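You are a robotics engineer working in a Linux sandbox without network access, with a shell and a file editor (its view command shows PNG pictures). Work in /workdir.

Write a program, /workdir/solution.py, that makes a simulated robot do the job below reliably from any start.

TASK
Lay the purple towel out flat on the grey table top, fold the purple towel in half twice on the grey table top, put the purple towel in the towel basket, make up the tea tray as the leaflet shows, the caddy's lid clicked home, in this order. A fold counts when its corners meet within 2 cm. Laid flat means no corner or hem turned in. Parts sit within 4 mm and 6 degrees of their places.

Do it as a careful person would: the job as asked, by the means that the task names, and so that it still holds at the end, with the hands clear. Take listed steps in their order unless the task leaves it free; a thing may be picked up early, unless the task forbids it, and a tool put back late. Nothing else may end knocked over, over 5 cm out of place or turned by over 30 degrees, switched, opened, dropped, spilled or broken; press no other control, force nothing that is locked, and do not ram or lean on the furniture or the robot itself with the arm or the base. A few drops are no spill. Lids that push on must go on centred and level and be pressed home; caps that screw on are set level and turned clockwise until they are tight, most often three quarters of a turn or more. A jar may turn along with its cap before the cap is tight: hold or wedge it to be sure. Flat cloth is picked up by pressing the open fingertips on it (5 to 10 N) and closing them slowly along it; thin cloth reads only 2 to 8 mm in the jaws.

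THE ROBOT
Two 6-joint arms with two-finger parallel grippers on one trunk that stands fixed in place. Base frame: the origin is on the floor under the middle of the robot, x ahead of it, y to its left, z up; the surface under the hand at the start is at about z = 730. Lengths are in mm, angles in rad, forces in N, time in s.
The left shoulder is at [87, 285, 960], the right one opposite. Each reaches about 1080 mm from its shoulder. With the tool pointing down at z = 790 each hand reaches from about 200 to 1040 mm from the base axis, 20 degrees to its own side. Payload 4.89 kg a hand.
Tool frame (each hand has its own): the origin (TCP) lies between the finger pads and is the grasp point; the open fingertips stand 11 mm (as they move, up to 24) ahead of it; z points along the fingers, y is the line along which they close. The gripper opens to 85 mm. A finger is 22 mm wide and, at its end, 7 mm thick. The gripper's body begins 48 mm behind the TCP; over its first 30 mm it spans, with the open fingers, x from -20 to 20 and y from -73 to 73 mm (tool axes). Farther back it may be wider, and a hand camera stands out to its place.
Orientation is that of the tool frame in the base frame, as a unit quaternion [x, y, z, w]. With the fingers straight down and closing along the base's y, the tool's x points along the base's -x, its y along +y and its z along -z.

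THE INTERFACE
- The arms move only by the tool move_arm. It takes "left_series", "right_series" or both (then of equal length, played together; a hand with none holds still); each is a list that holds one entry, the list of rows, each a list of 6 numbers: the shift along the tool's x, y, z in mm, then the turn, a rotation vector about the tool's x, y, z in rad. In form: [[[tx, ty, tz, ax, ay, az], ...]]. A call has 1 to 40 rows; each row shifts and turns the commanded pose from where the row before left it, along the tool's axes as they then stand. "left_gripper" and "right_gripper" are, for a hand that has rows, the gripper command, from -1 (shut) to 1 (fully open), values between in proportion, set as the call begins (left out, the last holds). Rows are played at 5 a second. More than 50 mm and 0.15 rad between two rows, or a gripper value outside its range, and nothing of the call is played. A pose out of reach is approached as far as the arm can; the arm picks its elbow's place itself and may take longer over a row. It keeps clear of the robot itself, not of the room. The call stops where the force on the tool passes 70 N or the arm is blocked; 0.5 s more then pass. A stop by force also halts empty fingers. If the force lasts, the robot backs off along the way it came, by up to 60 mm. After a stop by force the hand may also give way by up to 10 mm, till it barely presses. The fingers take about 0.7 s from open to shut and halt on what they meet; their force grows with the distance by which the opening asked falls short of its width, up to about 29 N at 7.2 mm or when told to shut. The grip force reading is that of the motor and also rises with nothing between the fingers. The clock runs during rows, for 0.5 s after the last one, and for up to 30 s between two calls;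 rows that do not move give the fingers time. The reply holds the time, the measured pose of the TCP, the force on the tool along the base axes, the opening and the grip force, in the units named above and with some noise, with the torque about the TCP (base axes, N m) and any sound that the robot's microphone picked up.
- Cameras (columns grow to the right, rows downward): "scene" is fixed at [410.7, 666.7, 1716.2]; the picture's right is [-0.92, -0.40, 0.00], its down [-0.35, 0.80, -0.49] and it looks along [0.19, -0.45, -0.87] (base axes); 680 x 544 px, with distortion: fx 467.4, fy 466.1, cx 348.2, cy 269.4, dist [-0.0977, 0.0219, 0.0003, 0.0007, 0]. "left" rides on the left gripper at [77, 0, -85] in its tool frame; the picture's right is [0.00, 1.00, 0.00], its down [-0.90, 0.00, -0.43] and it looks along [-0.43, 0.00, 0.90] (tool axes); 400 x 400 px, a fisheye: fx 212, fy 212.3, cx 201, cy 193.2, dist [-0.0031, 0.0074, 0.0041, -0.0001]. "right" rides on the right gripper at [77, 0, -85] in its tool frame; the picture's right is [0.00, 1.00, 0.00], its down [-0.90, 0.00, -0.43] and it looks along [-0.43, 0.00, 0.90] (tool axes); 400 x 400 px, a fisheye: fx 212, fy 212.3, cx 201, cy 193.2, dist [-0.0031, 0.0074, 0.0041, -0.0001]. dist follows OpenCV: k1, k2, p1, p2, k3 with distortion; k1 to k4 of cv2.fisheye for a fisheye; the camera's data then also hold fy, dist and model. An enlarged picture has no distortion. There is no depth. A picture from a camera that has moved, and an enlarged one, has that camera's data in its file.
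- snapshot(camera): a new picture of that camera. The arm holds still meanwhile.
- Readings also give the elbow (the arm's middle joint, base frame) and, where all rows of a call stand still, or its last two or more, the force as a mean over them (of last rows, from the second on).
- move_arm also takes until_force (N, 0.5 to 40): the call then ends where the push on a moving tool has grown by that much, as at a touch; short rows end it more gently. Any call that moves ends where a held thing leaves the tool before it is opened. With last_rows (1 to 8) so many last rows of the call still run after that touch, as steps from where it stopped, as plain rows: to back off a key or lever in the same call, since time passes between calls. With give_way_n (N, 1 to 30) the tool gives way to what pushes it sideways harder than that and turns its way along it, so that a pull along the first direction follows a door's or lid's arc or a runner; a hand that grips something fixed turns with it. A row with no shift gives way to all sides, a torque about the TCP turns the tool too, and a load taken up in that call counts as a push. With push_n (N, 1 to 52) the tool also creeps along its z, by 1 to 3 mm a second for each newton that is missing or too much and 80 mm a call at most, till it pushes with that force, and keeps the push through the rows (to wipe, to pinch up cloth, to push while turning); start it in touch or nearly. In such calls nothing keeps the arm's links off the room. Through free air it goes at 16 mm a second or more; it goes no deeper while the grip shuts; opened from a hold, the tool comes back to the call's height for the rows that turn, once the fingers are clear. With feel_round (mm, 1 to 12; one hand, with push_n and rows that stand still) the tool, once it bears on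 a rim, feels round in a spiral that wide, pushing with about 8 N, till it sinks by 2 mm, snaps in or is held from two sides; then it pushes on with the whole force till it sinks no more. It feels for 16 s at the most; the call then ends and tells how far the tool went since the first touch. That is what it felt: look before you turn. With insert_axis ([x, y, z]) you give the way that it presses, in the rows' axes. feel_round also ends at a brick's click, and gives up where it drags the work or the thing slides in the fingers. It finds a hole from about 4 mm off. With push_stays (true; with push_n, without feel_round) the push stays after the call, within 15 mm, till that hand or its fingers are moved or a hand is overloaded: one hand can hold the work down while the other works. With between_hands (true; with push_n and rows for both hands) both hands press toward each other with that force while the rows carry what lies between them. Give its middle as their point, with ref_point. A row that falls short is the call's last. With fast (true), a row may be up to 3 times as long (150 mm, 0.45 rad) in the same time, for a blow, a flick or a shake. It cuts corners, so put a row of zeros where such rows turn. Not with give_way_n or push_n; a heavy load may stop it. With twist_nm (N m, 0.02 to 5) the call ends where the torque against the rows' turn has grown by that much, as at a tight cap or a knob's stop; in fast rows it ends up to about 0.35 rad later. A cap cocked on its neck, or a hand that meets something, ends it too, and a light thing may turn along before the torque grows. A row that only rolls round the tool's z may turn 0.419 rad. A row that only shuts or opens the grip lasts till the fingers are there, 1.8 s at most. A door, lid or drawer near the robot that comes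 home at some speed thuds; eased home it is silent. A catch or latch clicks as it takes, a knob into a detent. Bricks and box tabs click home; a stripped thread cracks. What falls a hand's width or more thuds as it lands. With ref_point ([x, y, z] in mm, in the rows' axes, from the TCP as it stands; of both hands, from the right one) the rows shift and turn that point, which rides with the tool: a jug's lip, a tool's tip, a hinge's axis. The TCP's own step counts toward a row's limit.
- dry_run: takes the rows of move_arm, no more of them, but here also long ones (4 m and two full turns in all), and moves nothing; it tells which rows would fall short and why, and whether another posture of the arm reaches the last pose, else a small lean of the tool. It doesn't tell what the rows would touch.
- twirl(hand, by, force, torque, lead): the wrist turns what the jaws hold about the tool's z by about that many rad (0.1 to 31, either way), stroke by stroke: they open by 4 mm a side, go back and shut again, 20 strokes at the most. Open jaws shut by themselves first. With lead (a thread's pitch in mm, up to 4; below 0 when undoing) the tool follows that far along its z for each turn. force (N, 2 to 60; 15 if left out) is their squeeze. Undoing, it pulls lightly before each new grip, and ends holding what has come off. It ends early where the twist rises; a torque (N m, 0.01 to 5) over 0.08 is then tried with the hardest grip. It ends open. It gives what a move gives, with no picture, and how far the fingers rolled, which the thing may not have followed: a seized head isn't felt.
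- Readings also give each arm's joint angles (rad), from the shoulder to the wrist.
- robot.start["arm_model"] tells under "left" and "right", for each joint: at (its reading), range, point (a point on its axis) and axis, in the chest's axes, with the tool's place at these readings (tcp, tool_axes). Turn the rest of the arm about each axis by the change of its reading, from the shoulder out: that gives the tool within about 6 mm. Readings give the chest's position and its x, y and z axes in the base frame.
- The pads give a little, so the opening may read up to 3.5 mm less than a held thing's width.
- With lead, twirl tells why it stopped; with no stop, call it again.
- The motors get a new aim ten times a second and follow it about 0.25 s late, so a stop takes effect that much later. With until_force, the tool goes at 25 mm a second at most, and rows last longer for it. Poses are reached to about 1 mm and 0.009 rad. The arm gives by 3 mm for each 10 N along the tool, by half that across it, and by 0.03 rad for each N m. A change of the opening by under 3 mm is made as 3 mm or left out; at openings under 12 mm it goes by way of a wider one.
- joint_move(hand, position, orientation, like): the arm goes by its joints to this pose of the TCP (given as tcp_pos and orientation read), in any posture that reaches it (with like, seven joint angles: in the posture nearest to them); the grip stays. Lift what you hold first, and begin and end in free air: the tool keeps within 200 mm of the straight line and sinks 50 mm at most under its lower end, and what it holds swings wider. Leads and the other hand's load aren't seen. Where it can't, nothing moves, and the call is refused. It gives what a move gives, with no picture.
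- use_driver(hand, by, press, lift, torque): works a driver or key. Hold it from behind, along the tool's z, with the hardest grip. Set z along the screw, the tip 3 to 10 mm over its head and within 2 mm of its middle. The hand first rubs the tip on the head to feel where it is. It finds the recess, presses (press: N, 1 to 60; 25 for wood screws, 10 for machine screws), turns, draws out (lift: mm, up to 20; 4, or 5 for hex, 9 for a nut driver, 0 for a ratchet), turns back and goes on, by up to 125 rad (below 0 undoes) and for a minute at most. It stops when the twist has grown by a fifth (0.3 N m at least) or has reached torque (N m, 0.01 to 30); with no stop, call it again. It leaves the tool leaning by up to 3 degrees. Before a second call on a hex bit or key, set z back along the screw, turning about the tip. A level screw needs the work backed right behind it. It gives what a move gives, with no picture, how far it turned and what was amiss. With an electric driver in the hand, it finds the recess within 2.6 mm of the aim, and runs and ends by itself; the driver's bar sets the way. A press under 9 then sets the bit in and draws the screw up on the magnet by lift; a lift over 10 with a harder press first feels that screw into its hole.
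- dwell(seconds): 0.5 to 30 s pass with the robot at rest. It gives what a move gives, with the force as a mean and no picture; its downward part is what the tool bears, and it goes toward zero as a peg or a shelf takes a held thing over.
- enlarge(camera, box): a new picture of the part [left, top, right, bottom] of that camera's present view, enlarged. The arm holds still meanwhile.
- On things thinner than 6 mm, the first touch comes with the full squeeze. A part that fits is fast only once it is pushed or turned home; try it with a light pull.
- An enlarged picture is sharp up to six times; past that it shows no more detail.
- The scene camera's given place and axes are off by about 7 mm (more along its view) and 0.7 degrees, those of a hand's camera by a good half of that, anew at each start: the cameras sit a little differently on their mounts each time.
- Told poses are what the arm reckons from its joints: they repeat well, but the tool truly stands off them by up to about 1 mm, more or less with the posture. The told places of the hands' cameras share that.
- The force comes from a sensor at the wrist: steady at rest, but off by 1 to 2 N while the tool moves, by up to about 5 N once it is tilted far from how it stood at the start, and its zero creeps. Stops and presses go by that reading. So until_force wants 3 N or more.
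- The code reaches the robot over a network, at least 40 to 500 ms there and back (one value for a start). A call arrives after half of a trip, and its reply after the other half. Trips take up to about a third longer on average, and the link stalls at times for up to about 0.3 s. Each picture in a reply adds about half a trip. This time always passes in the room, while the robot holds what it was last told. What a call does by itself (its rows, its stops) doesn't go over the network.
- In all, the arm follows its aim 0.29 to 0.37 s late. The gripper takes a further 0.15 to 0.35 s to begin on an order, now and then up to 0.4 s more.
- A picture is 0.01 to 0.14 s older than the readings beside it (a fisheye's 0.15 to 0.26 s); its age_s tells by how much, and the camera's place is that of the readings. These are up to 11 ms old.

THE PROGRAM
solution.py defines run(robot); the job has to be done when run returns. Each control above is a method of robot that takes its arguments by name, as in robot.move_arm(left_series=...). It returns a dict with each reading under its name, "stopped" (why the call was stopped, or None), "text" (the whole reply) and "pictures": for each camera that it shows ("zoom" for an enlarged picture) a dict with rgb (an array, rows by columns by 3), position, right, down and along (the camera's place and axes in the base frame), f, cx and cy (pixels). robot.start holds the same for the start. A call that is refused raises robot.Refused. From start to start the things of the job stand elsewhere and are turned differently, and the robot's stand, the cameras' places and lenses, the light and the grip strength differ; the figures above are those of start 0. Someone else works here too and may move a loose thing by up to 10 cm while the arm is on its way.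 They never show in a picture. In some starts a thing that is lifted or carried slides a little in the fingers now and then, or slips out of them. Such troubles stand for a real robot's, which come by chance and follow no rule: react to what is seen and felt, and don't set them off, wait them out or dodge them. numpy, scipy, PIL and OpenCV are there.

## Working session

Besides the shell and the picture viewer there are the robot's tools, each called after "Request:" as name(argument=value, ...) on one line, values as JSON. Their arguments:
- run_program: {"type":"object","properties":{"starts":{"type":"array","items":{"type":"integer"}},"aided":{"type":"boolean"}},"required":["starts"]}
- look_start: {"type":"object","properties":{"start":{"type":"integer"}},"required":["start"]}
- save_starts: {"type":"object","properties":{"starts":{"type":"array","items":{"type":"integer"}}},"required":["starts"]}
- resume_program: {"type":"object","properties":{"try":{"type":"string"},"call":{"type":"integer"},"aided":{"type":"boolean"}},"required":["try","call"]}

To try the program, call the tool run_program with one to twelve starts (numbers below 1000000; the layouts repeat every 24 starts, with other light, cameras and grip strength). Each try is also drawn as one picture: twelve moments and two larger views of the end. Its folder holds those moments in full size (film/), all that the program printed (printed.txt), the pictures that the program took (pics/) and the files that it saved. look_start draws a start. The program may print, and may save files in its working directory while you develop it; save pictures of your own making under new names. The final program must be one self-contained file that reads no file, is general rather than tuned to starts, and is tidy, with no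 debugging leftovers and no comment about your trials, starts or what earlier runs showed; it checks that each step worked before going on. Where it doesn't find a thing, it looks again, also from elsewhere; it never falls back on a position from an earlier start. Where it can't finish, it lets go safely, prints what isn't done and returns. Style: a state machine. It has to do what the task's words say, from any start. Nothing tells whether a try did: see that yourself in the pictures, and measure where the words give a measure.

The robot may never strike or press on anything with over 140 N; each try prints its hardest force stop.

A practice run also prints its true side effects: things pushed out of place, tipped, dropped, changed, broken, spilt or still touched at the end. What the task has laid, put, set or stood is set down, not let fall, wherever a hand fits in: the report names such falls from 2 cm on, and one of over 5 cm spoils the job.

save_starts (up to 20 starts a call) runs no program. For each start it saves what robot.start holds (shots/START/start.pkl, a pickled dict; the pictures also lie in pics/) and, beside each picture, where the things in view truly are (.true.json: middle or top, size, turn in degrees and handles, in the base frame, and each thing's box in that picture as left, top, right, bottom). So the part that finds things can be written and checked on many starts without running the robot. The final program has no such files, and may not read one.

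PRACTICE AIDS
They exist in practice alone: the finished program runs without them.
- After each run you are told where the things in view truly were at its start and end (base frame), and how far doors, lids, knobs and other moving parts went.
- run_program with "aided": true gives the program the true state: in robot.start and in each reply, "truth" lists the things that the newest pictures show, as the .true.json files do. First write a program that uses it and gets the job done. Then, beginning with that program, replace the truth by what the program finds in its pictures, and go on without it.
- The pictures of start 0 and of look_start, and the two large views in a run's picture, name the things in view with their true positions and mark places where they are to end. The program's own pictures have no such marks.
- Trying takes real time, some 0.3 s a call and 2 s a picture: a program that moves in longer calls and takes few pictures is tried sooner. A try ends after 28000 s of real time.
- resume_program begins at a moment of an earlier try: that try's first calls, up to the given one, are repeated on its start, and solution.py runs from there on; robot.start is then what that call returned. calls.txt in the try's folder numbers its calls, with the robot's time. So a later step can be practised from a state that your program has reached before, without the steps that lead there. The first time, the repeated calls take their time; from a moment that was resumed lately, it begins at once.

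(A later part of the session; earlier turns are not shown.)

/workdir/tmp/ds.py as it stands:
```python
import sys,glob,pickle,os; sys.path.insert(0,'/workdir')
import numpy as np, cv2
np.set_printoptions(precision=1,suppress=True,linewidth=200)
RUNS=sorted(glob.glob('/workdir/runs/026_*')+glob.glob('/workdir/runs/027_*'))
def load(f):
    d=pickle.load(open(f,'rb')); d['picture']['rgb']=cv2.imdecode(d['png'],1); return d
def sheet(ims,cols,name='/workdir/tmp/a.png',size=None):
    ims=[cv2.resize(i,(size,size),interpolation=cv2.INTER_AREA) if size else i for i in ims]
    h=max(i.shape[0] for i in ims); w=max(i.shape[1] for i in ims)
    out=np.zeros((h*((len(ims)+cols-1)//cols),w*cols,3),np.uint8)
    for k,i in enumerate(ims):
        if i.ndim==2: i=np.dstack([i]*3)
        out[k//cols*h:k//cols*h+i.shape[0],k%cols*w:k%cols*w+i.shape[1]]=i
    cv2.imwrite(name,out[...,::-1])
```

```bash
cd /workdir && cat src/d_plan.py src/e_parts.py
```

```text
# ------------------------------------------------------------------ planning

LIFT = 115.0
UNROUND = ("teapot", "sweet")


@dataclass
class Grasp:
    """A way to hold a part: the tool's pose with the part at the origin."""

    pose: np.ndarray
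    steady: bool
    cost: float = 0.0

    def at(self, place):
        return carried(self.pose, np.zeros(4), place)


@dataclass
class Move:
    part: Part
    side: str
    grasp: Grasp
    target: np.ndarray


def grasps(kind):
    """All ways to hold a kind of part. Only steady ones are exact enough for the tray."""
    build, found = BUILDS[kind], []
    if kind == "teapot":
        # It is wider than the jaws: they pinch its sloping shoulder, clear of handle and spout.
        for direction, flip in product((-135, *range(-50, 150, 15)), (1, -1)):
            tip = at_height(heading(direction) * 34, build.tip_z)
            found.append(Grasp(tip_pose(tip, build.width, direction - 90 * flip, 0, 28 * flip), True))
        return found
    yaws = (0, 180, 20, -20, 160, 200, 35, -35, 145, 215) if kind == "sweet" else range(0, 360, 15)
    for yaw, lean in product(yaws, (0, 15, -15, 25, -25, 35, -35, 45, -45)):
        # The low corner of a leaning fingertip takes the place of its middle.
        sine = np.sin(np.radians(lean))
        tip = at_height(heading(yaw) * 6 * np.sign(lean), build.tip_z + 11 * abs(sine))
        askew = abs(wrap(yaw, 180)) if kind == "sweet" else 0
        for offset in ((-22, 0) if kind == "sweet" and not askew else (0,)):
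            steady = not lean and (kind != "sweet" or offset < 0)
            found.append(Grasp(tip_pose(tip + [offset, 0, 0], build.width, yaw, lean), steady,
                               abs(lean) + 1.5 * askew + 5 * (offset < 0)))
    return found


def openings(kind):
    """How wide the jaws open to take a part and to let go of it."""
    width = BUILDS[kind].width
    taking, leaving = {"teapot": (20, 14), "sweet": (36, 7)}.get(kind, (22, 11))
    return min(width + taking, FULL_OPEN), width + leaving


class Planner:
    """Chooses the hand, the grasp and the spot for moving a part."""

    def __init__(self, rig, world):
        self.rig, self.world = rig, world

    def _cost(self, side, pose, width, discs, picking):
        """What a pose costs, or None if it is out of reach or too tight."""
        arm = self.rig.arms[side]
        above = [shifted(pose, UP * LIFT)] + [backed_off(pose, LIFT)] * picking
        if not all(arm.reaches(each) for each in (pose, *above)):
            return None
        approach = (0, 25, 60) if picking and pose[4:].any() else (0,)
        gap = min(self.world.clearance(discs, backed_off(pose, back), width) for back in approach)
        return None if gap < 3 + 2 * picking else 0.08 * abs(arm.posture(pose)[2]) - 1.5 * min(gap, 18)

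    def picks(self, part, place, discs, steady_only):
        """The ways to take a part from a place as (cost, hand, grasp), cheapest first."""
        found = []
        for side, grasp in product(SIDES, grasps(part.kind)):
            if grasp.steady or not steady_only:
                cost = self._cost(side, grasp.at(place), openings(part.kind)[0], discs, True)
                if cost is not None:
                    found.append((cost + grasp.cost, side, grasp))
        return sorted(found, key=lambda pick: pick[0])

    def _best_move(self, part, picks, target, discs):
        """The cheapest pick that can also put the part on a target; round parts may turn."""
        round_part = part.kind not in UNROUND
        moves, tried = [], set()
        for pick_cost, side, grasp in picks:
            if round_part and (side, grasp.pose[4]) in tried:
                continue
            tried.add((side, grasp.pose[4]))
            for yaw in np.arange(0, 360, 10) if round_part else [target[3]]:
                place = np.array([*target[:3], yaw])
                cost = self._cost(side, grasp.at(place), openings(part.kind)[1], discs, False)
                if cost is not None:
                    turn = abs(wrap(yaw - part.place[3]))
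                    moves.append((pick_cost + cost + 0.02 * turn, Move(part, side, grasp, place)))
            if moves and (round_part or len(moves) > 3):
                break
        return min(moves, key=lambda move: move[0], default=(0, None))[1]

    def to_seat(self, part, seat, start=None):
        discs = self.world.discs(without=part)
        return self._best_move(part, self.picks(part, part.place if start is None else start, discs, True), seat, discs)

    def to_spot(self, part, keep_out=None, seat=None):
        """A move to bare table, outside a region; if a seat is given, to where it is one move away."""
        world = self.world
        discs = world.discs(without=part)
        picks = self.picks(part, part.place, discs, False)
        grid = np.mgrid[world.front:world.front + 500:20, world.right:world.left:20]
        spots = grid.reshape(2, -1).T
        radius = {"teapot": 92, "sweet": 42}.get(part.kind, 30)
        room = world.room(discs, spots) - radius
        usable = room > (12 if part.kind == "teapot" else 30)
        if keep_out is not None:
            usable &= keep_out(spots) > radius
        tray_arm = self.rig.arms[self.rig.nearer(world.tray)]
        stretch = np.linalg.norm(spots - tray_arm.base[:2], axis=1)
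        costs = (np.linalg.norm(spots - part.place[:2], axis=1) * 0.3 - 2 * np.minimum(room, 48)
                 + 250 * (stretch > 880) + np.maximum(stretch - 780, 0))
        turns = sorted(range(-180, 180, 20), key=abs) if part.kind in UNROUND else [0]
        reach = {side: self.rig.arms[side].base[:2] for _, side, _ in picks}
        tried = []
        for spot_ in spots[usable][np.argsort(costs[usable])]:
            if (all(distance(spot_, base) > 1050 for base in reach.values())
                    or any(distance(spot_, other) < 35 for other in tried)):
                continue
            tried.append(spot_)
            for turn in turns:
                target = np.array([*spot_, TABLE_Z, part.place[3] + turn])
                move = self._best_move(part, picks[:40], target, discs)
                if move and (seat is None or self.to_seat(part, seat, move.target)):
                    return move
            if len(tried) > 80:
                break
        return None


# --------------------------------------------------------------------- parts

class Mover:
    """Takes parts from one place to another."""

    def __init__(self, rig, world):
        self.rig, self.world = rig, world
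        self.holding = None

    def locate(self, move):
        """Take a part's exact place from a picture made on the way to it."""
        rig, part, side = self.rig, move.part, move.side
        hover = backed_off(move.grasp.at(part.place), LIFT)
        rig.make_way(side, hover)
        rig.travel({side: hover}, grip=openings(part.kind)[0], wait=3)
        view = rig.picture(side, part.place[:3] + UP * 25, 110 if part.kind == "teapot" else 70)
        sightings = spot(view, part.kind, part.place, 16)
        found = sightings[0][0] if sightings else confirm(view, part.kind, part.place)
        if found is None:
            KEEP_FAIL(view, part.kind, part.place)
            raise Trouble(f"the {part.kind} is not where it was")
        if part.kind not in UNROUND:
            found[3] = part.place[3]
        turn, part.place = abs(wrap(found[3] - part.place[3])), found
        if turn > 12:
            raise Replan(f"the {part.kind} is turned otherwise than was thought")

    def pick(self, move):
        rig, part, side = self.rig, move.part, move.side
        build = BUILDS[part.kind]
        for _ in range(2):
            self.locate(move)
            pose = move.grasp.at(part.place)
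            rig.go(side, backed_off(pose, 55), wait=2)
            still = confirm(rig.picture(side, part.place[:3] + UP * 25, 70), part.kind, part.place, 6)
            if still is not None and distance(still, part.place) < 3:
                break
            NOTE("SECOND LOOK", part.kind, None if still is None else still[:2] - part.place[:2])
        if rig.go(side, pose, until_force=6):
            rig.go(side, backed_off(rig.pose(side), 50))
            raise Trouble(f"the fingers met something on the way to the {part.kind}")
        rig.settle(side, pose)
        rig.grip([side], 0, wait=5)
        if not build.fills(rig.width(side)):
            raise Trouble(f"the {part.kind} is not properly between the fingers")
        self.holding = move
        rig.go(side, shifted(pose, UP * 20), speed=60)

    def passing_height(self, move, pose, discs):
        """The least height of the tool at which hand and part clear what is under a pose."""
        place = carried(np.zeros(6), move.grasp.pose, pose)[:4]
        part = Part(move.part.kind, place).discs()
        part[:, 3] = place[2]
        hull = pose[:3] + gripper_points(BUILDS[move.part.kind].width) @ tool_axes(pose).T
        own = np.concatenate([part, np.insert(hull, 2, 0, axis=1)])
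        apart = np.linalg.norm(own[:, None, :2] - discs[:, :2], axis=-1) - own[:, None, 2] - discs[:, 2]
        rises = (discs[:, 3] + 15 - own[:, None, 3])[apart < 20]
        return pose[2] + rises.max(initial=TABLE_Z + 20 - place[2])

    def way(self, move, goal):
        """A way for the held part to a pose, round what is on the table or closely over it."""
        world, arm = self.world, self.rig.arms[move.side]
        start, goal = self.rig.pose(move.side), arm.unwound(goal)
        discs, length = world.discs(without=move.part), distance(start, goal)
        aside = np.array([*turned(unit(goal[:2] - start[:2]), 90), 0, 0, 0, 0])
        ways = []
        for bulge in ticks(min(length / 2, 240), 60):
            shares = np.linspace(0, 1, int((length + abs(bulge) + abs(goal[3] - start[3])) / 25) + 2)
            poses = start + np.outer(shares, goal - start) + np.outer(np.sin(np.pi * shares) * bulge, aside)
            heights = np.array([self.passing_height(move, pose, discs) for pose in poses])
            heights[-1] = max(heights[-1], goal[2])
            along = np.cumsum(np.linalg.norm(np.diff(poses[:, :2], axis=0, prepend=poses[:1, :2]), axis=1))
            poses[:, 2] = (heights - np.maximum(np.abs(along[:, None] - along) - 12, 0)).max(1)
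            inside = poses[1:-1, :3]
            if not bulge or (all(map(arm.reaches, poses[1:-1])) and (world.border_gap(inside) > 90).all()):
                ways.append((np.maximum(poses[:, 2] - move.grasp.pose[2] - TABLE_Z - 15, 0).sum(), list(poses)))
        return min(ways, key=lambda way: way[0])[1]

    def above(self, move, place):
        """The pose in which the part hangs over a place."""
        pose = move.grasp.at(place)
        clear = self.passing_height(move, pose, self.world.discs(without=move.part))
        return with_height(pose, max(clear, pose[2] + 45, move.grasp.pose[2] + TABLE_Z + 60))

    def carry(self, move):
        """Bring the part to where the camera sees past it onto its target."""
        pose = self.above(move, move.target)
        aside = at_height(heading(pose[3]), 0.0)
        peek = next((each for each in (shifted(pose, aside * shift) for shift in (55, 30))
                     if not pose[4] and self.rig.arms[move.side].reaches(each)), pose)
        way = self.way(move, peek)
        NOTE("way", [int(p[2] - move.grasp.pose[2] - TABLE_Z) for p in way])
        self.rig.make_way(move.side, *way)
        self.rig.go(move.side, *way, speed=190, wait=3)
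        if not BUILDS[move.part.kind].fills(self.rig.width(move.side)):
            self.holding = None
            raise Slip(f"the {move.part.kind} has slipped out")

    def hold_now(self, move):
        """The grasp as it is by now: a part may have slid in the fingers."""
        side, kind = move.side, move.part.kind
        pose = self.rig.pose(side)
        expected = carried(np.zeros(6), move.grasp.pose, pose)[:4]
        middle = expected[:3] + UP * SHAPES[kind].outline[0, :, 2].mean()
        view = self.rig.picture(side, middle, 55)
        place, score, depth = view.fit(SHAPES[kind], expected, 10, 4 * (kind == "sweet"), 8)
        place[:3] += unit(middle - view.position) * depth
        NOTE("in hand", kind, turned(place[:3] - expected[:3], -pose[3]), place[3] - expected[3], depth, score, TRUE_OFF(kind, expected, pose))
        if score < 0.3 or distance(place, expected) < 3.5 + 1.5 * (kind == "sweet"):
            return move.grasp
        return Grasp(carried(pose, place, np.zeros(4)), True)

    def touch_down(self, side, pose, start=22.0):
        """Lower a part from above a pose until it touches. Gives how far above the pose that was."""
        rig = self.rig
        rig.go(side, shifted(pose, UP * start), speed=120)
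        rig.settle(side, shifted(pose, UP * start))
        if not rig.go(side, shifted(pose, -UP * 8), speed=14, until_force=4):
            raise Trouble("the part found nothing to stand on")
        return rig.pose(side)[2] - pose[2]

    def release(self, move, place):
        rig, side = self.rig, move.side
        rig.grip([side], openings(move.part.kind)[1], wait=4)
        self.holding = None
        move.part.place = np.array(place)
        pose = rig.pose(side)
        clear = backed_off(pose, 30) if move.part.kind == "teapot" else shifted(pose, UP * 30)
        rig.go(side, clear, speed=80)
        rig.go(side, with_height(clear, rig.SAFE_Z))

    def park(self, move):
        """Set a part on a bare spot of the table."""
        rig, side = self.rig, move.side
        self.pick(move)
        self.carry(move)
        view = rig.picture(side, move.target[:3], 80)
        if view.share("plain", move.target[:3] + ring(0, 34, 0, 60)) < 0.6:
            raise Trouble("the spot for a part is no longer free")
        self.set_down(move, move.target)

    def set_down(self, move, place):
        pose = move.grasp.at(place)
        self.rig.go(move.side, with_height(pose, self.rig.pose(move.side)[2]))
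        NOTE("set down", move.part.kind, self.touch_down(move.side, pose))
        self.release(move, place)

    def put_back(self):
        """After trouble, set a part that is still held back where it came from."""
        move = self.holding
        if move and BUILDS[move.part.kind].fills(self.rig.width(move.side)):
            self.rig.go(move.side, *self.way(move, self.above(move, move.part.place)), speed=120)
            self.set_down(move, move.part.place)
        self.holding = None

    def seat(self, move, step):
        """Set a part into its place on the tray."""
        rig, side = self.rig, move.side
        self.pick(move)
        self.carry(move)
        grasp = self.hold_now(move)
        socket = np.array([*move.target[:2], TABLE_Z + step.socket_z, self.world.tray[3]])
        view = rig.picture(side, socket[:3] + UP * SHAPES[step.socket].outline[0, :, 2].mean(), 65)
        socket = confirm(view, step.socket, socket)
        if socket is None:
            raise Trouble(f"the place for the {step.kind} is not where it was")
        NOTE("socket", step.socket, socket[:2] - move.target[:2])
        place = np.array([*socket[:2], *move.target[2:]])
        pose, snaps = grasp.at(place), rig.snaps
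        if step.kind == "sweet":
            # The teapot's handle overhangs this place: come down beside it and slide under.
            beside = shifted(pose, turned((0, -20, 17), place[3]))
            rig.go(side, with_height(beside, rig.pose(side)[2]))
            if rig.go(side, beside, shifted(pose, UP * 17), until_force=4):
                raise Trouble("the sweet met something on its way under the handle")
            early = self.touch_down(side, pose, 17)
        else:
            rig.go(side, with_height(pose, rig.pose(side)[2]))
            early = self.touch_down(side, pose, 42 if step.kind == "strainer" else 24)
        NOTE("seated", step.kind, early)
        if early > 2.5 and step.kind in ("caddy", "cup", "inner lid", "teapot lid"):
            # It stands on the rim of its place.
            rig.grip([side], 0, wait=4, push_n=8, feel_round=3)
            NOTE("felt", rig.pose(side)[:3] - pose[:3])
        if step.kind == "outer lid":
            self.press_home(side, snaps)
            NOTE("pressed", rig.pose(side)[2] - pose[2], rig.snaps - snaps)
        self.release(move, place)

    def press_home(self, side, snaps):
        """Press the held lid down until the microphone has heard more than so many snaps."""
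        for options in ({"push_n": 25}, {"push_n": 32, "feel_round": 3}):
            self.rig.grip([side], 0, wait=6, **options)
            if self.rig.snaps > snaps:
                return
        raise Trouble("the caddy's lid did not click")

    def slide_tray(self, shift):
        """Pull the empty tray sideways by its wall."""
        rig, world = self.rig, self.world
        side = rig.nearer(world.tray)
        quarter = max(range(4), key=lambda each: heading(world.tray[3] + 90 * each)[1] * shift)
        outward = world.tray[3] + 90 * quarter
        wall = at_height(world.tray[:2] + heading(outward) * (TRAY_HALF[quarter % 2] - 2), TABLE_Z + 13.5)
        pose = tip_pose(wall, 4, wrap(outward - 90, 180))
        rig.make_way(side, pose)
        rig.travel({side: shifted(pose, UP * 40)}, grip=22)
        if rig.go(side, pose, until_force=6):
            raise Trouble("the fingers met something on the way to the tray's wall")
        rig.grip([side], 0, wait=5)
        if not 1 < rig.width(side) < 9:
            raise Trouble("the tray's wall is not between the fingers")
        rig.go(side, shifted(pose, (0, shift, 1)), speed=50)
        rig.grip([side], 22)
        rig.go(side, shifted(rig.pose(side), UP * 40))
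        world.set_tray(world.tray + [0, shift, 0, 0])
```

```bash
cd /workdir && cat src/f_towel.py
```

```text
# --------------------------------------------------------------------- towel

def heap_tips(outline):
    """The outline's points that stand out most, as (sharpness, point, outward direction)."""
    low = outline.min(0) - 70
    mask = np.zeros((outline.max(0) - low + 70).astype(int)[::-1], np.float32)
    cv2.fillPoly(mask, [np.round(outline - low).astype(np.int32)], 1.0)

    def cloth_round(radius):
        offsets = ring(0, radius, 0, 150)[:, :2]
        x, y = np.moveaxis(np.round(outline[:, None] + offsets - low).astype(int), -1, 0)
        return mask[y, x], offsets

    near, offsets = cloth_round(30)
    sharpness = 1 - near.mean(1) - cloth_round(65)[0].mean(1)
    tips = []
    for index in np.argsort(-sharpness):
        if sharpness[index] > 0.1 and all(distance(outline[index], tip[1]) > 45 for tip in tips):
            tips.append((sharpness[index], outline[index], -unit(near[index] @ offsets)))
    return tips[:6]


def rectangle_corners(outline):
    """The corners of a four-sided outline, from near left round by near right; None if one is missing."""
    centre, _, angle = cv2.minAreaRect(outline.astype(np.float32))
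    angle = wrap(angle, 90)
    corners = []
    for signs in np.array([(-1, 1), (-1, -1), (1, -1), (1, 1)]):
        points = turned(outline - centre, -angle) * signs
        inward = points[points.sum(1).argmax()] - points
        hems = [points[(np.abs(inward[:, axis]) < 12) & (np.abs(inward[:, 1 - axis] - 22) < 14), axis]
                for axis in (0, 1)]
        if min(map(len, hems)) < 10:
            return None
        corners.append(centre + turned([np.median(hem) for hem in hems] * signs, angle))
    return np.array(corners)


def disorder(view, corners, z):
    """How much of the pattern inside a rectangle runs askew, in its worst quarter."""
    u, v = np.meshgrid(*[np.linspace(0.06, 0.94, 96)] * 2)
    points = np.stack([(1 - u) * (1 - v), u * (1 - v), u * v, (1 - u) * v], -1) @ corners
    light = cv2.GaussianBlur(view.sample(view.tones[..., 1], at_height(points, TABLE_Z + z)), (0, 0), 1.3)
    along, across = np.gradient(light)
    tensor = cv2.GaussianBlur(np.dstack([along * across, along ** 2 + across ** 2]), (0, 0), 2)
    tensor[..., 0] = 2 * np.abs(tensor[..., 0])
    quarters = cv2.resize(tensor, (2, 2), interpolation=cv2.INTER_AREA)
    return float((quarters[..., 0] / quarters[..., 1]).max())


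def side_lengths(corners):
    """The lengths of the near, right, far and left side."""
    return np.linalg.norm(corners - np.roll(corners, -1, 0), axis=1)


def corner_axes(corners):
    """The directions away from the robot and to the left, along a rectangle's sides."""
    left = unit(corners[0] - corners[1] + corners[3] - corners[2]
                + turned(corners[3] - corners[0] + corners[2] - corners[1], 90))
    return turned(left, -90), left


class Towel:
    """Spreads, folds and stows the towel."""

    NEAR_HEM = 34.0
    HANDS_APART = 248.0
    PAD_BEARING = 10.0
    # By the number of folds: the height of the edges, and the limits of the width and the depth.
    FORMS = [(5, (298, 332), (298, 332)), (10, (300, 338), (145, 164)), (14, (145, 180), (145, 174))]

    def __init__(self, rig, world):
        self.rig, self.world = rig, world
        self.zone = None
        self.holders = []
        self.folds = 0
        self.spreads = 0
        self.last_held = []

    def middle(self):
        return (self.world.towel.min(0) + self.world.towel.max(0)) / 2

    def look(self, centre):
        """Take the towel's outline from a picture that shows all of it."""
        rig, world = self.rig, self.world
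        for radius, height in ((225, 430), (260, 490), (260, 490)):
            view = rig.look(rig.nearer(centre), centre, radius, height)
            outline, whole = towel_outline(view, centre, TABLE_Z + self.FORMS[self.folds][0], world.tray)
            if outline is None:
                break
            world.towel = outline
            if whole:
                KEEP(view, outline)
                return view
            centre = self.middle()
        raise Trouble("the towel is not where it was")

    def tidy_corners(self, view):
        """The corners if the towel lies as it should after its folds, with nothing turned in."""
        outline = self.world.towel
        z, widths, depths = self.FORMS[self.folds]
        corners = rectangle_corners(outline)
        if corners is None:
            return None
        sides = side_lengths(corners)
        NOTE("tidy?", self.folds, corners.round().tolist(), sides, depth_inside(outline, corners),
             area(outline) / area(corners), disorder(view, corners, z))
        if self.in_basket():
            widths = depths = (140, 186)
        tidy = (all(low < length < high for length, (low, high) in zip(sides, (widths, depths) * 2))
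                and depth_inside(outline, corners).min() > -13 - 3 * self.folds
                and area(outline) > 0.94 * area(corners)
                and disorder(view, corners, z) < 0.32)
        return corners if tidy else None

    def overhang(self):
        """How far the towel stands out over the basket's rim."""
        basket = self.world.basket
        return box_gap(self.world.towel, basket, basket[3], BASKET_HALF).max()

    def in_basket(self):
        return self.overhang() < 15

    def approach(self, poses, width, start, push):
        """Come down on the cloth with open fingers until they press on it."""
        rig = self.rig
        rig.travel({side: shifted(pose, UP * 70) for side, pose in poses.items()}, grip=width)
        rig.move({side: [shifted(pose, UP * start)] for side, pose in poses.items()}, speed=120)
        rig.grip(poses, width, wait=3 + int(start / 3), push_n=push)
        self.holders = sorted({*self.holders, *poses})

    def pinch_hems(self, hems, width, inset, thickness, push=8):
        """Pinch all layers at (point, outward): the outer finger slides on the table, the inner one stays."""
        rig = self.rig

        def pose(side, opening):
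            point, outward = hems[side]
            facing = (1, -1 if side == "left" else 1) if thickness < 10 else (0, -1)
            yaw = max(bearing(outward) + np.array([-90, 90]), key=lambda each: heading(each) @ facing)
            tilt = np.arcsin(min(0.35 if thickness < 10 else 0.52, thickness / (opening + 7)))
            middle = point - outward * (inset - max(opening, 8) / 2)
            tip = at_height(middle, TABLE_Z + (opening / 2 + 7) * np.sin(tilt))
            return tip_pose(tip, opening, wrap(yaw), 0, -np.degrees(tilt) * (heading(yaw + 90) @ outward))

        self.approach({side: pose(side, width) for side in hems}, width, 4, push)
        openings_ = width * np.array([1, 0.66, 0.38, 0] if width < 50 else [1, 0.72, 0.5, 0.3, 0])
        for before, after in zip(openings_, openings_[1:]):
            steps = {side: (pose(side, after) - pose(side, before)) * [1, 1, 0, 1, 1, 1] for side in hems}
            rig.move({side: [rig.pose(side) + step] for side, step in steps.items()}, grip=after, wait=1,
                     speed=max(np.linalg.norm(step[:2]) for step in steps.values()) * 1.7, push_n=push)
        self.check_hold()

    def check_hold(self):
        if any(self.rig.width(side) < 1.5 for side in self.holders):
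            raise Slip("the towel is not between the fingers")

    def lift_off(self, paths, **options):
        """Take open fingers off the cloth, which can feel to the hand like a slip."""
        self.holders = []
        try:
            self.rig.move(paths, speed=120, **options)
        except Slip:
            self.rig.move(paths, speed=120, **options)

    def let_go(self, rise=80):
        poses = {side: self.rig.pose(side) for side in self.holders}
        self.last_held = [pose[:2] for pose in poses.values()]
        self.rig.grip(poses, max(30, *map(self.rig.width, poses)))
        self.lift_off({side: [shifted(pose, UP * rise)] for side, pose in poses.items()})

    def lay_down(self):
        """After trouble, put a towel that is still held on the folding place."""
        if not self.holders:
            return
        if max(self.rig.pose(side)[2] for side in self.holders) > 900:
            self.lay_out(self.HANDS_APART - 30)
        else:
            self.rig.move({side: [with_height(self.rig.pose(side), min(self.rig.pose(side)[2], TABLE_Z + 70))]
                           for side in self.holders}, speed=100)
            self.let_go()

    def tip_grips(self):
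        """Poses for both hands on the tips that most likely are neighbouring corners, else for one."""
        rig, world = self.rig, self.world
        discs = world.discs(without="towel")
        options = {side: [] for side in SIDES}
        for (sharpness, point, outward), side in product(heap_tips(world.towel), SIDES):
            yaw = bearing(outward) + (-90 if side == "left" else 90)
            pose = tip_pose(at_height(point - outward * 26, TABLE_Z + 6), 46, wrap(yaw))
            if rig.arms[side].reaches(pose) and abs(pose[3]) < 135 and world.clearance(discs, pose, 46) > 3:
                stale = any(distance(point, held) < 90 for held in self.last_held)
                options[side].append((sharpness - 0.3 * stale, pose))
        pairs = [(a + b + distance(left, right) / 1500, left, right)
                 for (a, left), (b, right) in product(options["left"], options["right"])
                 if left[1] - right[1] > 130 and distance(left, right) < TOWEL_SIDE - 15]
        if pairs:
            return dict(zip(SIDES, max(pairs, key=lambda pair: pair[0])[1:]))
        singles = [(sharpness, side, pose) for side in SIDES for sharpness, pose in options[side]]
        if not singles:
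            raise Trouble("no corner of the towel can be reached")
        _, side, pose = max(singles, key=lambda single: single[0])
        return {side: pose}

    def side_by_side(self, x, y, z, splay, apart):
        """Poses for the holding hands round a point, turned toward each other by the splay."""
        signs = (1, -1) if len(self.holders) == 2 else (0,)
        return {side: np.array([x, y + sign * apart / 2, z, -sign * splay, 0, 0])
                for side, sign in zip(self.holders, signs)}

    def lead(self, stations, apart, **options):
        poses = [self.side_by_side(*station, apart) for station in stations]
        return self.rig.move({side: [each[side] for each in poses] for side in self.holders}, **options)

    def spread(self):
        """Lift the towel by two corners and draw it onto the table over the front edge."""
        rig, grips = self.rig, self.tip_grips()
        self.folds, self.spreads = 0, self.spreads + 1
        rig.rest(*set(SIDES) - set(grips))
        if TUNE("hem", False):
            outs = {side: heading(pose[3] + (90 if side == "left" else -90)) for side, pose in grips.items()}
            self.pinch_hems({side: (pose[:2] + outs[side] * 26, outs[side]) for side, pose in grips.items()}, 46, 36, 5)
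            self.HANDS_APART = 268
        else:
            self.approach(grips, 46, 16, 7)
            for opening in (25, 12, 0):
                rig.grip(grips, opening, push_n=7)
            self.check_hold()
        rig.move({side: [shifted(rig.pose(side), UP * 40)] for side in grips}, speed=80)
        poses = list(grips.values())
        above = (*(np.mean(poses, 0)[:2] - [40, 0]), 1120 if len(grips) == 2 else 1230, 0)
        apart = min(distance(poses[0], poses[-1]), self.HANDS_APART)
        self.lead([above], apart, speed=140)
        if len(grips) == 2:
            taut = self.lead([above], self.HANDS_APART, until_force=5)
            apart = distance(rig.pose("left"), rig.pose("right")) - 10 * taut
        self.check_hold()
        self.lay_out(apart)

    def lay_out(self, apart):
        front, y = self.world.front, self.zone[1]
        high = max(self.rig.pose(side)[2] for side in self.holders)
        far = front + self.NEAR_HEM + 147 + self.HANDS_APART / 2
        splay = TUNE("splay", 0)
        self.lead([(front - 40, y, high, 0), (front - 40, y, 950, 0)], apart, speed=200, wait=2)
        self.lead([(front + 62, y, 860, 0), (front + 162, y, 800, splay / 2), (far, y, 775, splay), (far, y, 760, splay)],
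                  apart, speed=125)
        self.smooth_corners()
        self.let_go()

    def smooth_corners(self):
        """Open the fingers so that the inner ones hold the cloth down and the outer ones stroke the corners flat."""
        rig = self.rig
        options = {"push_n": TUNE("press", 6)} if TUNE("press", 6) else {}
        if options:
            rig.grip(self.holders, 0, wait=3, **options)
        for before, after in ((6, 22), (22, 46)):
            steps = {side: at_height(heading(rig.pose(side)[3] + (90 if side == "left" else -90)), 0.0) * (after - before) / 2
                     for side in self.holders}
            rig.move({side: [shifted(rig.pose(side), step)] for side, step in steps.items()},
                     grip=after, wait=1, speed=(after - before) * 0.85, **options)

    def flip(self, flips, rise, lift=80):
        """Lead the pinched hems over in an arc. Flips are (start, end, yaw, lean) by hand."""
        self.rig.move({side: [tip_pose(at_height(start + (end - start) * (1 - np.cos(angle)) / 2,
                                                 TABLE_Z + 12 + rise * angle / np.pi + TUNE("h", 100) * np.sin(angle)),
                                       0, yaw, lean) for angle in np.linspace(0, np.pi, 12)[1:]]
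                       for side, (start, end, yaw, lean) in flips.items()})
        self.check_hold()
        self.folds += 1
        self.let_go(lift)

    def fold_first(self, corners):
        """Both hands bring the far corners onto the near ones.

        The upper layer goes a little to the left, as it will be the inner one of the second fold.
        """
        away, left = corner_axes(corners)
        hems, flips = {}, {}
        for side, far, near, sign in (("left", 3, 0, 1), ("right", 2, 1, -1)):
            inward = -left * sign * 20
            hems[side] = (corners[far] + inward, away)
            flips[side] = (corners[far] + inward - away * 30,
                           corners[near] + inward + away * TUNE("f1", 48) + left * TUNE("skew", 9),
                           bearing(away) - 90 * sign, 0)
        self.pinch_hems(hems, 40, 34, 4)
        self.flip(flips, TUNE("z1", 4))

    def fold_second(self, corners):
        """Both hands, one behind the other, bring the right end of the strip onto the left one."""
        away, left = corner_axes(corners)
        hems, flips = {}, {}
        for side, start, end, inward, lean in (("right", 1, 0, TUNE("in2", 25), 25), ("left", 2, 3, -22, 0)):
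            hems[side] = (corners[start] + away * inward, -left)
            flips[side] = (hems[side][0] + left * 32, corners[end] + away * inward - left * TUNE("f2", 44),
                           bearing(away), lean)
        self.rig.rest("left")
        self.pinch_hems({"right": hems["right"]}, 44, 36, 8)
        start, _, yaw, lean = flips["right"]
        self.rig.go("right", tip_pose(at_height(start, TABLE_Z + 12), 0, yaw, lean))
        self.pinch_hems({"left": hems["left"]}, 44, 36, 8)
        self.flip(flips, TUNE("z2", 14), 50)
        self.last_held = [corners[0]]
        # The right hand is under the left forearm and leaves sideways.
        self.rig.move({"left": [shifted(self.rig.pose("left"), UP * 70)],
                       "right": [shifted(self.rig.pose("right"), (0, -220, 10))]})

    def open_corner(self, corners):
        """The folded towel's corner at which its four corners meet, and the direction from there to its middle."""
        corner = min(corners, key=lambda each: distance(each, self.last_held[0]))
        return corner, unit(corners.mean(0) - corner)

    def turn_pad(self, corners):
        """Slide the folded towel round under open fingertips until its open corner points at the robot."""
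        rig = self.rig
        corner, inward = self.open_corner(corners)
        turn, goal = wrap(self.PAD_BEARING - bearing(inward)), self.zone + [-10, -55]
        for side, half_turn in product(SIDES[::-1], (0, 180)):
            start = tip_pose(at_height(corners.mean(0), TABLE_Z + 5), 74, bearing(inward) + half_turn)
            way = np.linspace(start, [*goal, start[2], start[3] + turn, 0, 0], 4)
            if all(map(rig.arms[side].reaches, way)):
                break
        else:
            raise Trouble("the folded towel cannot be reached")
        rig.make_way(side, *way)
        rig.travel({side: shifted(start, UP * 35)}, grip=74)
        rig.go(side, start, until_force=4)
        rig.go(side, *[with_height(pose, rig.pose(side)[2]) for pose in way[1:]], speed=50, push_n=6, wait=1)
        self.last_held = [goal - heading(self.PAD_BEARING) * distance(corner, start)]
        self.lift_off({side: [shifted(rig.pose(side), UP * 60)]}, grip=FULL_OPEN)
        return goal

    def landing(self):
        """The path on which the right hand lays the hanging towel along one of the basket's diagonals."""
        basket, arm = self.world.basket, self.rig.arms["right"]
        stations = ((160, 252), (160, 170), (125, 120), (80, 75), (40, 42), (0, 22))
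        paths = []
        for direction in wrap(basket[3] + 45 + 90 * np.arange(4)):
            path = [tip_pose(at_height(basket[:2] + heading(direction) * (ahead - 68), TABLE_Z + height),
                             12, direction - 90, 0, 25) for ahead, height in stations]
            short = max(distance(pose, arm.within(pose)) for pose in path)
            if short < 60 and all(arm.reaches(arm.within(pose), 0) for pose in path):
                paths.append((3 * short + abs(direction - self.PAD_BEARING), path))
        if not paths:
            raise Trouble("the basket cannot be reached")
        return min(paths, key=lambda path: path[0])[1]

    def stow(self, corners):
        """Lift the folded towel by its four corners and lay it into the basket."""
        rig, side, path = self.rig, "right", self.landing()
        corner, inward = self.open_corner(corners)
        rig.rest(OTHER[side])
        self.pinch_hems({side: (corner, -inward)}, 68, 50, 12, 16)
        if rig.width(side) < 5.5:
            NOTE("THIN", rig.width(side))
        rig.go(side, *[tip_pose(at_height(corner + inward * ahead, TABLE_Z + height), 12, bearing(inward) - 90, 0, roll)
                       for ahead, height, roll in ((53, 28, 30), (60, 68, 25), (80, 138, 25), (90, 248, 25))],
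               speed=100, wait=3)
        self.check_hold()
        rig.go(side, path[0], speed=130, wait=3)
        self.check_hold()
        rig.go(side, *path[1:], speed=80, wait=1)
        self.last_held = [rig.pose(side)[:2]]
        rig.grip([side], 30)
        clear = backed_off(rig.pose(side), 55)
        self.lift_off({side: [clear, shifted(clear, UP * 60)]})
```

```bash
cd /workdir && cat src/g_job.py src/dev.py
```

```text
# ----------------------------------------------------------------------- job

class Job:
    """The state machine: each state does one step, checks it and names the next state."""

    MOST_VISITS = {"survey": 16, "make_room": 40, "spread": 10, "turn_pad": 6, "assemble": 45, "recover": 30}

    def __init__(self, robot):
        self.rig, self.world = Rig(robot), World()
        self.surveyor = Surveyor(self.rig, self.world)
        self.planner = Planner(self.rig, self.world)
        self.mover = Mover(self.rig, self.world)
        self.towel = Towel(self.rig, self.world)
        self.failures = (Trouble, robot.Refused)
        self.corners = None
        self.tray_home = None
        self.stowed = False

    def run(self, state="survey"):
        visits = Counter()
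        while state:
            visits[state] += 1
            if visits[state] > self.MOST_VISITS.get(state, 60):
                print(f"Giving up: too many tries at '{state}'.")
                break
            STATE(self, state)
            try:
                state = getattr(self, state)()
            except Replan as reason:
                print(f"Planning anew: {reason}.")
            except self.failures as reason:
                print(f"Trouble in '{state}': {reason}.")
                NOTE("TROUBLE", state, reason)
                state = "recover"
        self.finish()

    # States

    def survey(self):
        missing = self.surveyor.survey()
        NOTE("missing", missing)
        if self.stowed:
            return "return_tray"
        if "towel" in missing:
            raise Trouble("the towel was not found")
        return "make_room"

    def make_room(self):
        """Clear the folding place, one part at a time, and slide the tray aside if need be."""
        world, towel = self.world, self.towel
        towel.look(towel.middle())
        towel.zone, shift = self.choose_folding_place()
        NOTE("zone", towel.zone, shift)

        hand = towel.landing()[-1]

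        def gap(points):
            return np.min([box_gap(points, towel.zone, 0, np.full(2, TOWEL_SIDE / 2)) - 48,
                           -depth_inside(world.towel, points[:, :2]) - 35, self.tray_lane(points, shift),
                           segment_gap(points, hand, backed_off(hand, 150)) - 50], 0)

        self.clear(gap)
        if shift:
            world.set_tray(self.surveyor.measure("tray", world.tray))
            if self.tray_home is None:
                self.tray_home = world.tray
            self.mover.slide_tray(shift)
            world.set_tray(self.surveyor.measure("tray", world.tray))
        return self.judge_towel(towel.middle())

    def judge_towel(self, centre):
        """Look at the towel and name the state that it needs next."""
        self.corners = self.towel.tidy_corners(self.towel.look(centre))
        if JUDGED(self):
            return "return_tray"
        if self.corners is None:
            return "spread"
        if self.towel.in_basket():
            self.stowed = True
            return "return_tray"
        if self.towel.folds < 2:
            return ("fold_first", "fold_second")[self.towel.folds]
        inward = self.towel.open_corner(self.corners)[1]
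        return "stow" if abs(bearing(inward) - Towel.PAD_BEARING) < 20 else "turn_pad"

    def spread(self):
        self.towel.spread()
        return self.judge_towel(self.towel.zone)

    def fold_first(self):
        self.towel.fold_first(self.corners)
        return self.judge_towel(self.corners.T @ [3, 3, 1, 1] / 8)

    def fold_second(self):
        self.towel.fold_second(self.corners)
        return self.judge_towel(self.corners.T @ [3, 1, 1, 3] / 8)

    def turn_pad(self):
        return self.judge_towel(self.towel.turn_pad(self.corners))

    def stow(self):
        self.world.basket = self.surveyor.measure("basket", self.world.basket)
        self.towel.stow(self.corners)
        return self.judge_towel(self.world.basket[:2])

    def return_tray(self):
        world = self.world
        if not world.top_parts():
            world.set_tray(self.surveyor.measure("tray", world.tray))
        if self.tray_home is not None:
            shift = self.tray_home[1] - world.tray[1]
            if abs(shift) > 12:
                self.clear(lambda points: self.tray_lane(points, shift))
                self.mover.slide_tray(shift)
                return "return_tray"
            self.tray_home = None
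        return "assemble"

    def assemble(self):
        """Make one move toward the leaflet's next step."""
        world, planner = self.world, self.planner
        step = next((step for step in LEAFLET if not world.seated(step)), None)
        if step is None:
            return "inspect"
        seat = world.seat(step)
        parts = sorted((part for part in world.loose_parts() if part.kind == step.kind),
                       key=lambda part: distance(part.place, seat))
        if not parts:
            raise Trouble(f"the {step.kind} was not found")
        self.clear(lambda points: box_gap(points, world.tray, world.tray[3], TRAY_HALF - 12), but=parts[0])
        move = first(planner.to_seat(part, seat) for part in parts)
        if move:
            NOTE("seat", move.part.kind, move.part.place, move.side, move.grasp.at(move.part.place), move.target)
            self.mover.seat(move, step)
            move.part.step = step
            self.surveyor.check_seat(move.part)
            return "assemble"
        neighbours = sorted((other for other in world.loose_parts() if other not in parts),
                            key=lambda other: distance(other.place, parts[0].place))
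        move = first(chain((planner.to_spot(part, seat=seat) for part in parts),
                           (planner.to_spot(other, lambda points: np.linalg.norm(points - parts[0].place[:2], axis=1) - 150)
                            for other in neighbours[:2])))
        if move is None:
            raise Trouble(f"the {step.kind} cannot be reached")
        NOTE("relay", move.part.kind, move.part.place, move.side, move.grasp.at(move.part.place), move.target)
        self.mover.park(move)
        return "assemble"

    def inspect(self):
        """A last look at the finished tray."""
        if not all(map(self.world.seated, LEAFLET)):
            return "assemble"
        for part in self.world.top_parts():
            self.surveyor.check_seat(part)
        return None

    def recover(self):
        """Put down whatever is held and take the hands out, so that the table can be read anew."""
        for step in (self.towel.lay_down, self.mover.put_back, self.rig.withdraw):
            try:
                step()
            except self.failures as reason:
                print(f"Trouble while recovering: {reason}.")
        self.towel.holders, self.mover.holding = [], None
        return "survey"

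    def finish(self):
        self.recover()
        try:
            self.rig.rest(*SIDES)
        except self.failures as reason:
            print(f"The hands did not reach their rest: {reason}.")
        undone = ["the towel"] * (not self.stowed) + [step.kind for step in LEAFLET if not self.world.seated(step)]
        print("Not done: " + ", ".join(undone) + "." if undone else "The job is done.")

    # Helpers

    def choose_folding_place(self):
        """Where the towel will lie flat, and how far the tray has to make room for it."""
        world, half = self.world, np.full(2, TOWEL_SIDE / 2)
        x = world.front + Towel.NEAR_HEM + half[0]
        tray, basket = wall_discs(world.tray, TRAY_HALF, 20), wall_discs(world.basket, BASKET_HALF, 28)
        away = np.sign(world.tray[1] - world.basket[1])
        choices = []
        for shift, y in product(away * np.arange(0, 200, 10), np.arange(world.right + 200, world.left - 200, 5)):
            zone = np.array([x, y])
            spare = min(box_gap(tray[:, :2] + [0, shift], zone, 0, half).min() - 22,
                        box_gap(basket, zone, 0, half).min() - 42)
            if spare > -12 and all(self.rig.arms[side].reaches(np.array([x + half[0], y + sign * half[1], 760, 0, 0, 0]))
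                                  for side, sign in zip(SIDES, (1, -1))):
                crowd = sum(box_gap(part.place, zone, 0, half) < 78 for part in world.loose_parts())
                choices.append((100 * (shift != 0) + abs(shift) + 12 * crowd - 3 * min(spare, 12) - 10 * min(spare, 0), y, shift))
        if not choices:
            raise Trouble("there is no room to spread the towel")
        _, y, shift = min(choices)
        return np.array([x, y]), shift

    def tray_lane(self, points, shift):
        """How far points are from what the tray and the hand need to slide by a shift."""
        tray = self.world.tray
        if not shift:
            return np.full(len(points), np.inf)
        gaps = [box_gap(points, tray[:2] + [0, shift * share], tray[3], TRAY_HALF) - 12 for share in (0.5, 1)]
        hand = tray[:2] + [0, shift + np.sign(shift) * 120]
        return np.min([*gaps, np.linalg.norm(points[:, :2] - hand, axis=1) - 60], 0)

    def clear(self, gap, but=None):
        """Park the loose parts that reach into a region, given by the distance from it."""
        for _ in range(len(LEAFLET) + 1):
            in_the_way = [part for part in self.world.loose_parts()
                          if part is not but and (gap(part.discs()) < part.discs()[:, 2]).any()]
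            if not in_the_way:
                return
            move = first(self.planner.to_spot(part, lambda points: gap(points) - 8)
                         for part in sorted(in_the_way, key=lambda part: -part.place[1]))
            if move is None:
                break
            NOTE("park", move.part.kind, move.part.place, move.side, move.grasp.at(move.part.place), move.target)
            self.mover.park(move)
        raise Trouble(f"the {in_the_way[0].kind} cannot be moved out of the way")


def first(candidates):
    return next(filter(None, candidates), None)


def run(robot):
    Job(robot).run()
# ======================= DEV ONLY =======================
import json, os, pickle, time, sys
def start_no():
    try: return int(os.getcwd().split('start')[-1])
    except Exception: return 0
LOG=open('log.txt','a') if 'runs' in os.getcwd() else sys.stdout
def log(*a):
    np.set_printoptions(precision=1,suppress=True,linewidth=200)
    print(*a,file=LOG,flush=True)
class Spy:
    """wraps robot: logs calls, keeps truth"""
    def __init__(s,robot):
        s.robot=robot; s.start=robot.start; s.Refused=robot.Refused; s.truth={}; s.n=0; s.note(robot.start); s.t0=time.time()
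    def note(s,r):
        L=r.get('truth') or []
        for n in {t['name'] for t in L}:
            new=[t for t in L if t['name']==n]
            if n=='celadon cup' and len(new)==1 and n in s.truth:
                old=sorted(s.truth[n],key=lambda t:distance(t['centre'],new[0]['centre']))
                if len(old)==2: new=new+old[1:]
                elif distance(old[0]['centre'],new[0]['centre'])>50: new=new+old
            s.truth[n]=new
    def __getattr__(s,name):
        f=getattr(s.robot,name)
        def g(**k):
            r=f(**k); s.n+=1; s.note(r); s.last=r
            if name=='move_arm':
                for h in SIDES:
                    if h+'_series' in k:
                        p=pose_from(r[h+'_tcp_pos'],Rotation.from_quat(r[h+'_orientation']).as_matrix())
                        log(f"   #{s.n} {r['clock']} {h[0]} {np.round(p,1).tolist()} F{r[h+'_contact_force']} w{r[h+'_grip_width']} g{r[h+'_grip_force']} j{r[h+'_joint angles'][6]*57.3:.0f}",{a:b for a,b in k.items() if not a.endswith(('series','gripper'))} or '',(r['stopped'] or '')[:90],[l[:300] for l in r['text'].split('\n') if l.split(':')[0] not in r] or '')
            else: log(f'   #{s.n} {name} {k}')
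            return r
        return g
def keep(name,view,**extra):
    with open(name+'.pkl','wb') as f: pickle.dump(dict(picture={k:v for k,v in view.picture.items() if k!='rgb'},png=cv2.imencode('.png',view.rgb)[1],**extra),f)
def NOTE(*a): log('  *',*[round(float(x),2) if isinstance(x,(float,np.floating)) else x for x in a])
NAMES={'teapot':'clay teapot','strainer':'tea strainer','teapot lid':'clay teapot lid','caddy':'copper caddy','inner lid':'inner caddy lid','outer lid':'outer caddy lid','cup':'celadon cup','sweet':'wrapped sweet','tray':'lacquer tea tray','basket':'towel basket'}
def true_place(spy,kind,near):
    L=spy.truth.get(NAMES[kind])
    if not L: return None
    t=min(L,key=lambda t:distance(t['centre'],near)); c=np.array(t['centre'][:2],float)
    if kind=='teapot': c-=turned([-10,-21.5],t['yaw'])
    return np.array([*c,t['foot_top_z'][0],t['yaw'],t['tilt']])
KN=[0]
def KEEP(view,outline): KN[0]+=1; keep(f'towel{KN[0]}',view,outline=outline,grey=view.grey,position=view.position,axes=view.axes)
TUNES={}
def TUNE(k,v): return TUNES.get(k,v)
def towel_truth(spy,label):
    t=spy.truth['purple towel'][0]; k=np.array(t['own_corners']); log('TOWEL',label,k.astype(int).tolist(),t['lies_open'],t['top_z']); return k
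def world_errors(spy,world):
    for kind,p in [('tray',world.tray),('basket',world.basket)]+[(q.kind,q.place) for q in world.parts]:
        t=true_place(spy,kind,p)
        if t is not None: log('  err',kind,p,t[:2]-p[:2],round(wrap(t[3]-p[3],90 if kind=='basket' else 360),1) if kind in('tray','basket','teapot','sweet') else '')
def dump_state(job,name='state.pkl'):
    w=job.world; d={k:v for k,v in vars(w).items() if k!='parts'}
    d['parts']=[(p.kind,p.place,None if p.step is None else [i for i,s in enumerate(LEAFLET) if s is p.step][0]) for p in w.parts]
    pickle.dump((d,job.rig.mounts,job.rig.greys,job.towel.zone,job.tray_home,job.towel.folds,job.stowed,job.corners,job.towel.last_held),open(name,'wb'))
def load_state(job,state):
    d,job.rig.mounts,job.rig.greys,job.towel.zone,job.tray_home,job.towel.folds,job.stowed,job.corners=state[:8]; job.towel.last_held=state[8] if len(state)>8 else []
    vars(job.world).update(d); job.world.parts=[Part(k,np.array(p),None if i is None else LEAFLET[i]) for k,p,i in d['parts']]
    job.rig.arms['right'].right_limit=job.world.right+30; job.surveyor.calibrated=set(SIDES)

SPY=[None]
def spread_of(k): return max(distance(a,b) for a in k for b in k)
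def STATE(job,state):
    spy=SPY[0]; log(f'=== {state} call {spy.n} real {time.time()-spy.t0:.0f}')
    if job.world.tray is not None:
        try: dump_state(job,f'state{spy.n}.pkl')
        except Exception as e: log('dump',e)
def JUDGED(job):
    spy=SPY[0]
    if 'purple towel' in spy.truth:
        t=spy.truth['purple towel'][0]; k=np.array(t['own_corners'])
        log('TOWEL folds',job.towel.folds,'ok' if job.corners is not None else 'BAD','spread %.0f'%spread_of(k),k.astype(int).tolist(),t['lies_open'],t['top_z'])
    if job.corners is None and TUNE('skip',0) and (job.towel.spreads>=TUNE('skip',0) or job.towel.overhang()<40):
        log('SKIP towel'); job.stowed=True; return True
def KEEP_PART(view,part,seat,found):
    KN[0]+=1; spy=SPY[0]; t=true_place(spy,part.kind,seat); tt=true_place(spy,'tray',seat)
    keep(f'part{KN[0]}',view,kind=part.kind,seat=seat,found=found,true=t,grey=view.grey,position=view.position,axes=view.axes)
    if t is not None and tt is not None:
        s=local_point(tt[:4],(*part.step.seat,0)); log('PART',part.kind,'true off',t[:2]-s[:2],'z',t[2],'yaw',round(wrap(t[3]-tt[3]),1),'tilt',t[4],'tray err',tt[:2]-SPY[1].world.tray[:2])
def resumed(robot):
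    spy=Spy(robot); spy.n=CALL0
    pics={h:spy.snapshot(camera=h)['pictures'][h] for h in SIDES}
    r=spy.move_arm(left_series=[[[0.]*6]],right_series=[[[0.]*6]])
    spy.start={**r,'pictures':pics,'arm_model':MODEL}
    job=Job(spy); SPY[:]=[spy,job]; load_state(job,SAVED); return spy,job
def dev_run(robot,at=None):
    import traceback
    if at: spy,job=resumed(robot)
    else: spy=Spy(robot); job=Job(spy); SPY[:]=[spy,job]
    job.MOST_VISITS={**job.MOST_VISITS,'survey':TUNE('surveys',5)}
    try: job.run(*([at] if at else []))
    except Exception: log(traceback.format_exc()); print(traceback.format_exc())
    log('real',time.time()-spy.t0)
def KEEP_FAIL(view,kind,place):
    KN[0]+=1; keep(f'fail{KN[0]}',view,kind=kind,place=place,grey=view.grey,position=view.position,axes=view.axes); log('saved fail',KN[0])
def TRUE_OFF(kind,expected,pose):
    t=true_place(SPY[0],kind,expected)
    return '' if t is None else ('true',turned(t[:3]-expected[:3],-pose[3]),'tilt',t[4])

def shot(spy,side,name,target=None,radius=60):
    rig=SPY[1].rig
    v=rig.picture(side,np.array(target,float),radius); cv2.imwrite(name+'.png',np.ascontiguousarray(v.rgb[...,::-1])); return v
def rel(spy,label):
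    t=spy.truth['purple towel'][0]; k=np.array(t['own_corners'])
    log('CORNERS',label,'spread %.0f'%spread_of(k),k[0].astype(int).tolist(),(k[1:]-k[0]).astype(int).tolist(),t['lies_open'],t['top_z'],'mid',t['centre']); return k
def peek(spy,label):
    spy.snapshot(camera='scene'); return rel(spy,label)
def watch(side,target,az,dist,elev):
    rig=SPY[1].rig
    cam=np.array(target,float)-dist*np.array([*(heading(az)*np.cos(np.radians(elev))),-np.sin(np.radians(elev))])
    pose=np.array([*cam,az,90-elev-25.5,0]); pose=shifted(pose,-tool_axes(pose)@CAMERA_ON_TOOL)
    log('watch',pose,rig.arms[side].reaches(pose)); rig.travel({side:pose},grip=85,wait=3)
```

View /workdir/start0/pics/000_scene.png

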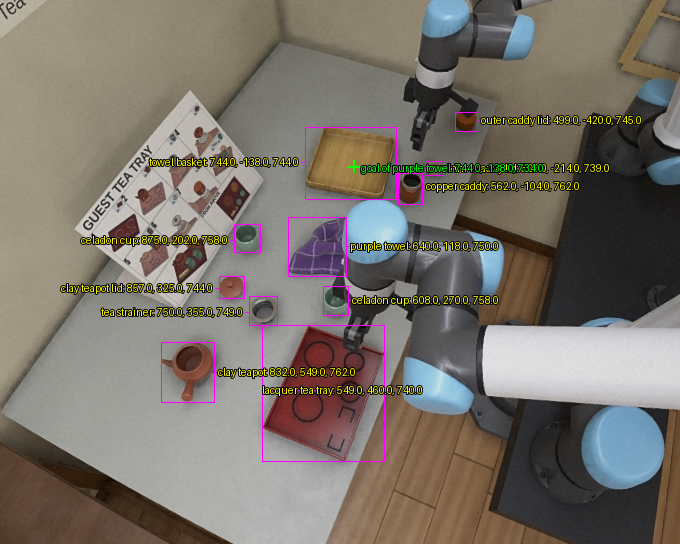

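```bash
cd /workdir && ls runs | tail -20; ls exp tmp | head -150; cat tmp/pp.py; nproc; free -g
```

```text
040_start64
041_start49
042_start49
043_start49
044_start49
045_start49
046_start49
047_start49
048_start78
048_start81
048_start82
048_start83
048_start84
048_start85
048_start86
048_start87
048_start89
048_start90
048_start91
048_start92
exp:
asm.py
b1.py
base.py
data1.py
e1.py
e10.py
e11.py
e12.py
e13.py
e14.py
e2.py
e3.py
e4.py
e5.py
e6.py
e7.py
e8.py
e9.py
full.py
r1.py
r2.py
r3.py
s1.py
s2.py
s3.py
s4.py
t1.py
t2.py
w1.py

tmp:
a.png
b.png
c.png
c1.py
ds.py
fake.py
fake2.py
heap.py
l1.py
land.py
last8.py
ld.py
leaf.py
m.py
m0.png
m12.png
m18.png
m6.png
mont.py
mounts.pkl
o1.txt
o2.txt
p1.py
p2.py
p3.py
plan24.py
pp.py
sh.py
state.py
tile.py
tray_meas.py
tw.py
v1.py
v2.py
v3.py
v4.py
v5.py
v6.py
v7.py
v8.py
v9.py
from ds import *
from solution import *
def parts(run,kind,pre='part'):
    fs=sorted(glob.glob(f'/workdir/runs/{run}/{pre}*.pkl'),key=lambda f:int(f.split(pre)[-1][:-4]))
    return [d for d in map(load,fs) if d['kind']==kind]
def viewof(d):
    v=View(d['picture'],grey=d['grey']); v.position,v.axes=d['position'],d['axes']; return v
if __name__=='__main__':
    kind=sys.argv[1]; n=int(sys.argv[2]); size=int(sys.argv[3]); out=[]
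    for r in sys.argv[4:]:
        for d in parts(r,kind)[:n]:
            im=cv2.resize(d['picture']['rgb'],(size,size),interpolation=cv2.INTER_AREA); cv2.putText(im,r[-2:],(2,14),0,0.5,(255,255,255)); out.append(im)
    sheet(out,max(1,1500//size))
2
               total        used        free      shared  buff/cache   available
Mem:               3           0           3           0           0           3
Swap:              0           0           0
```

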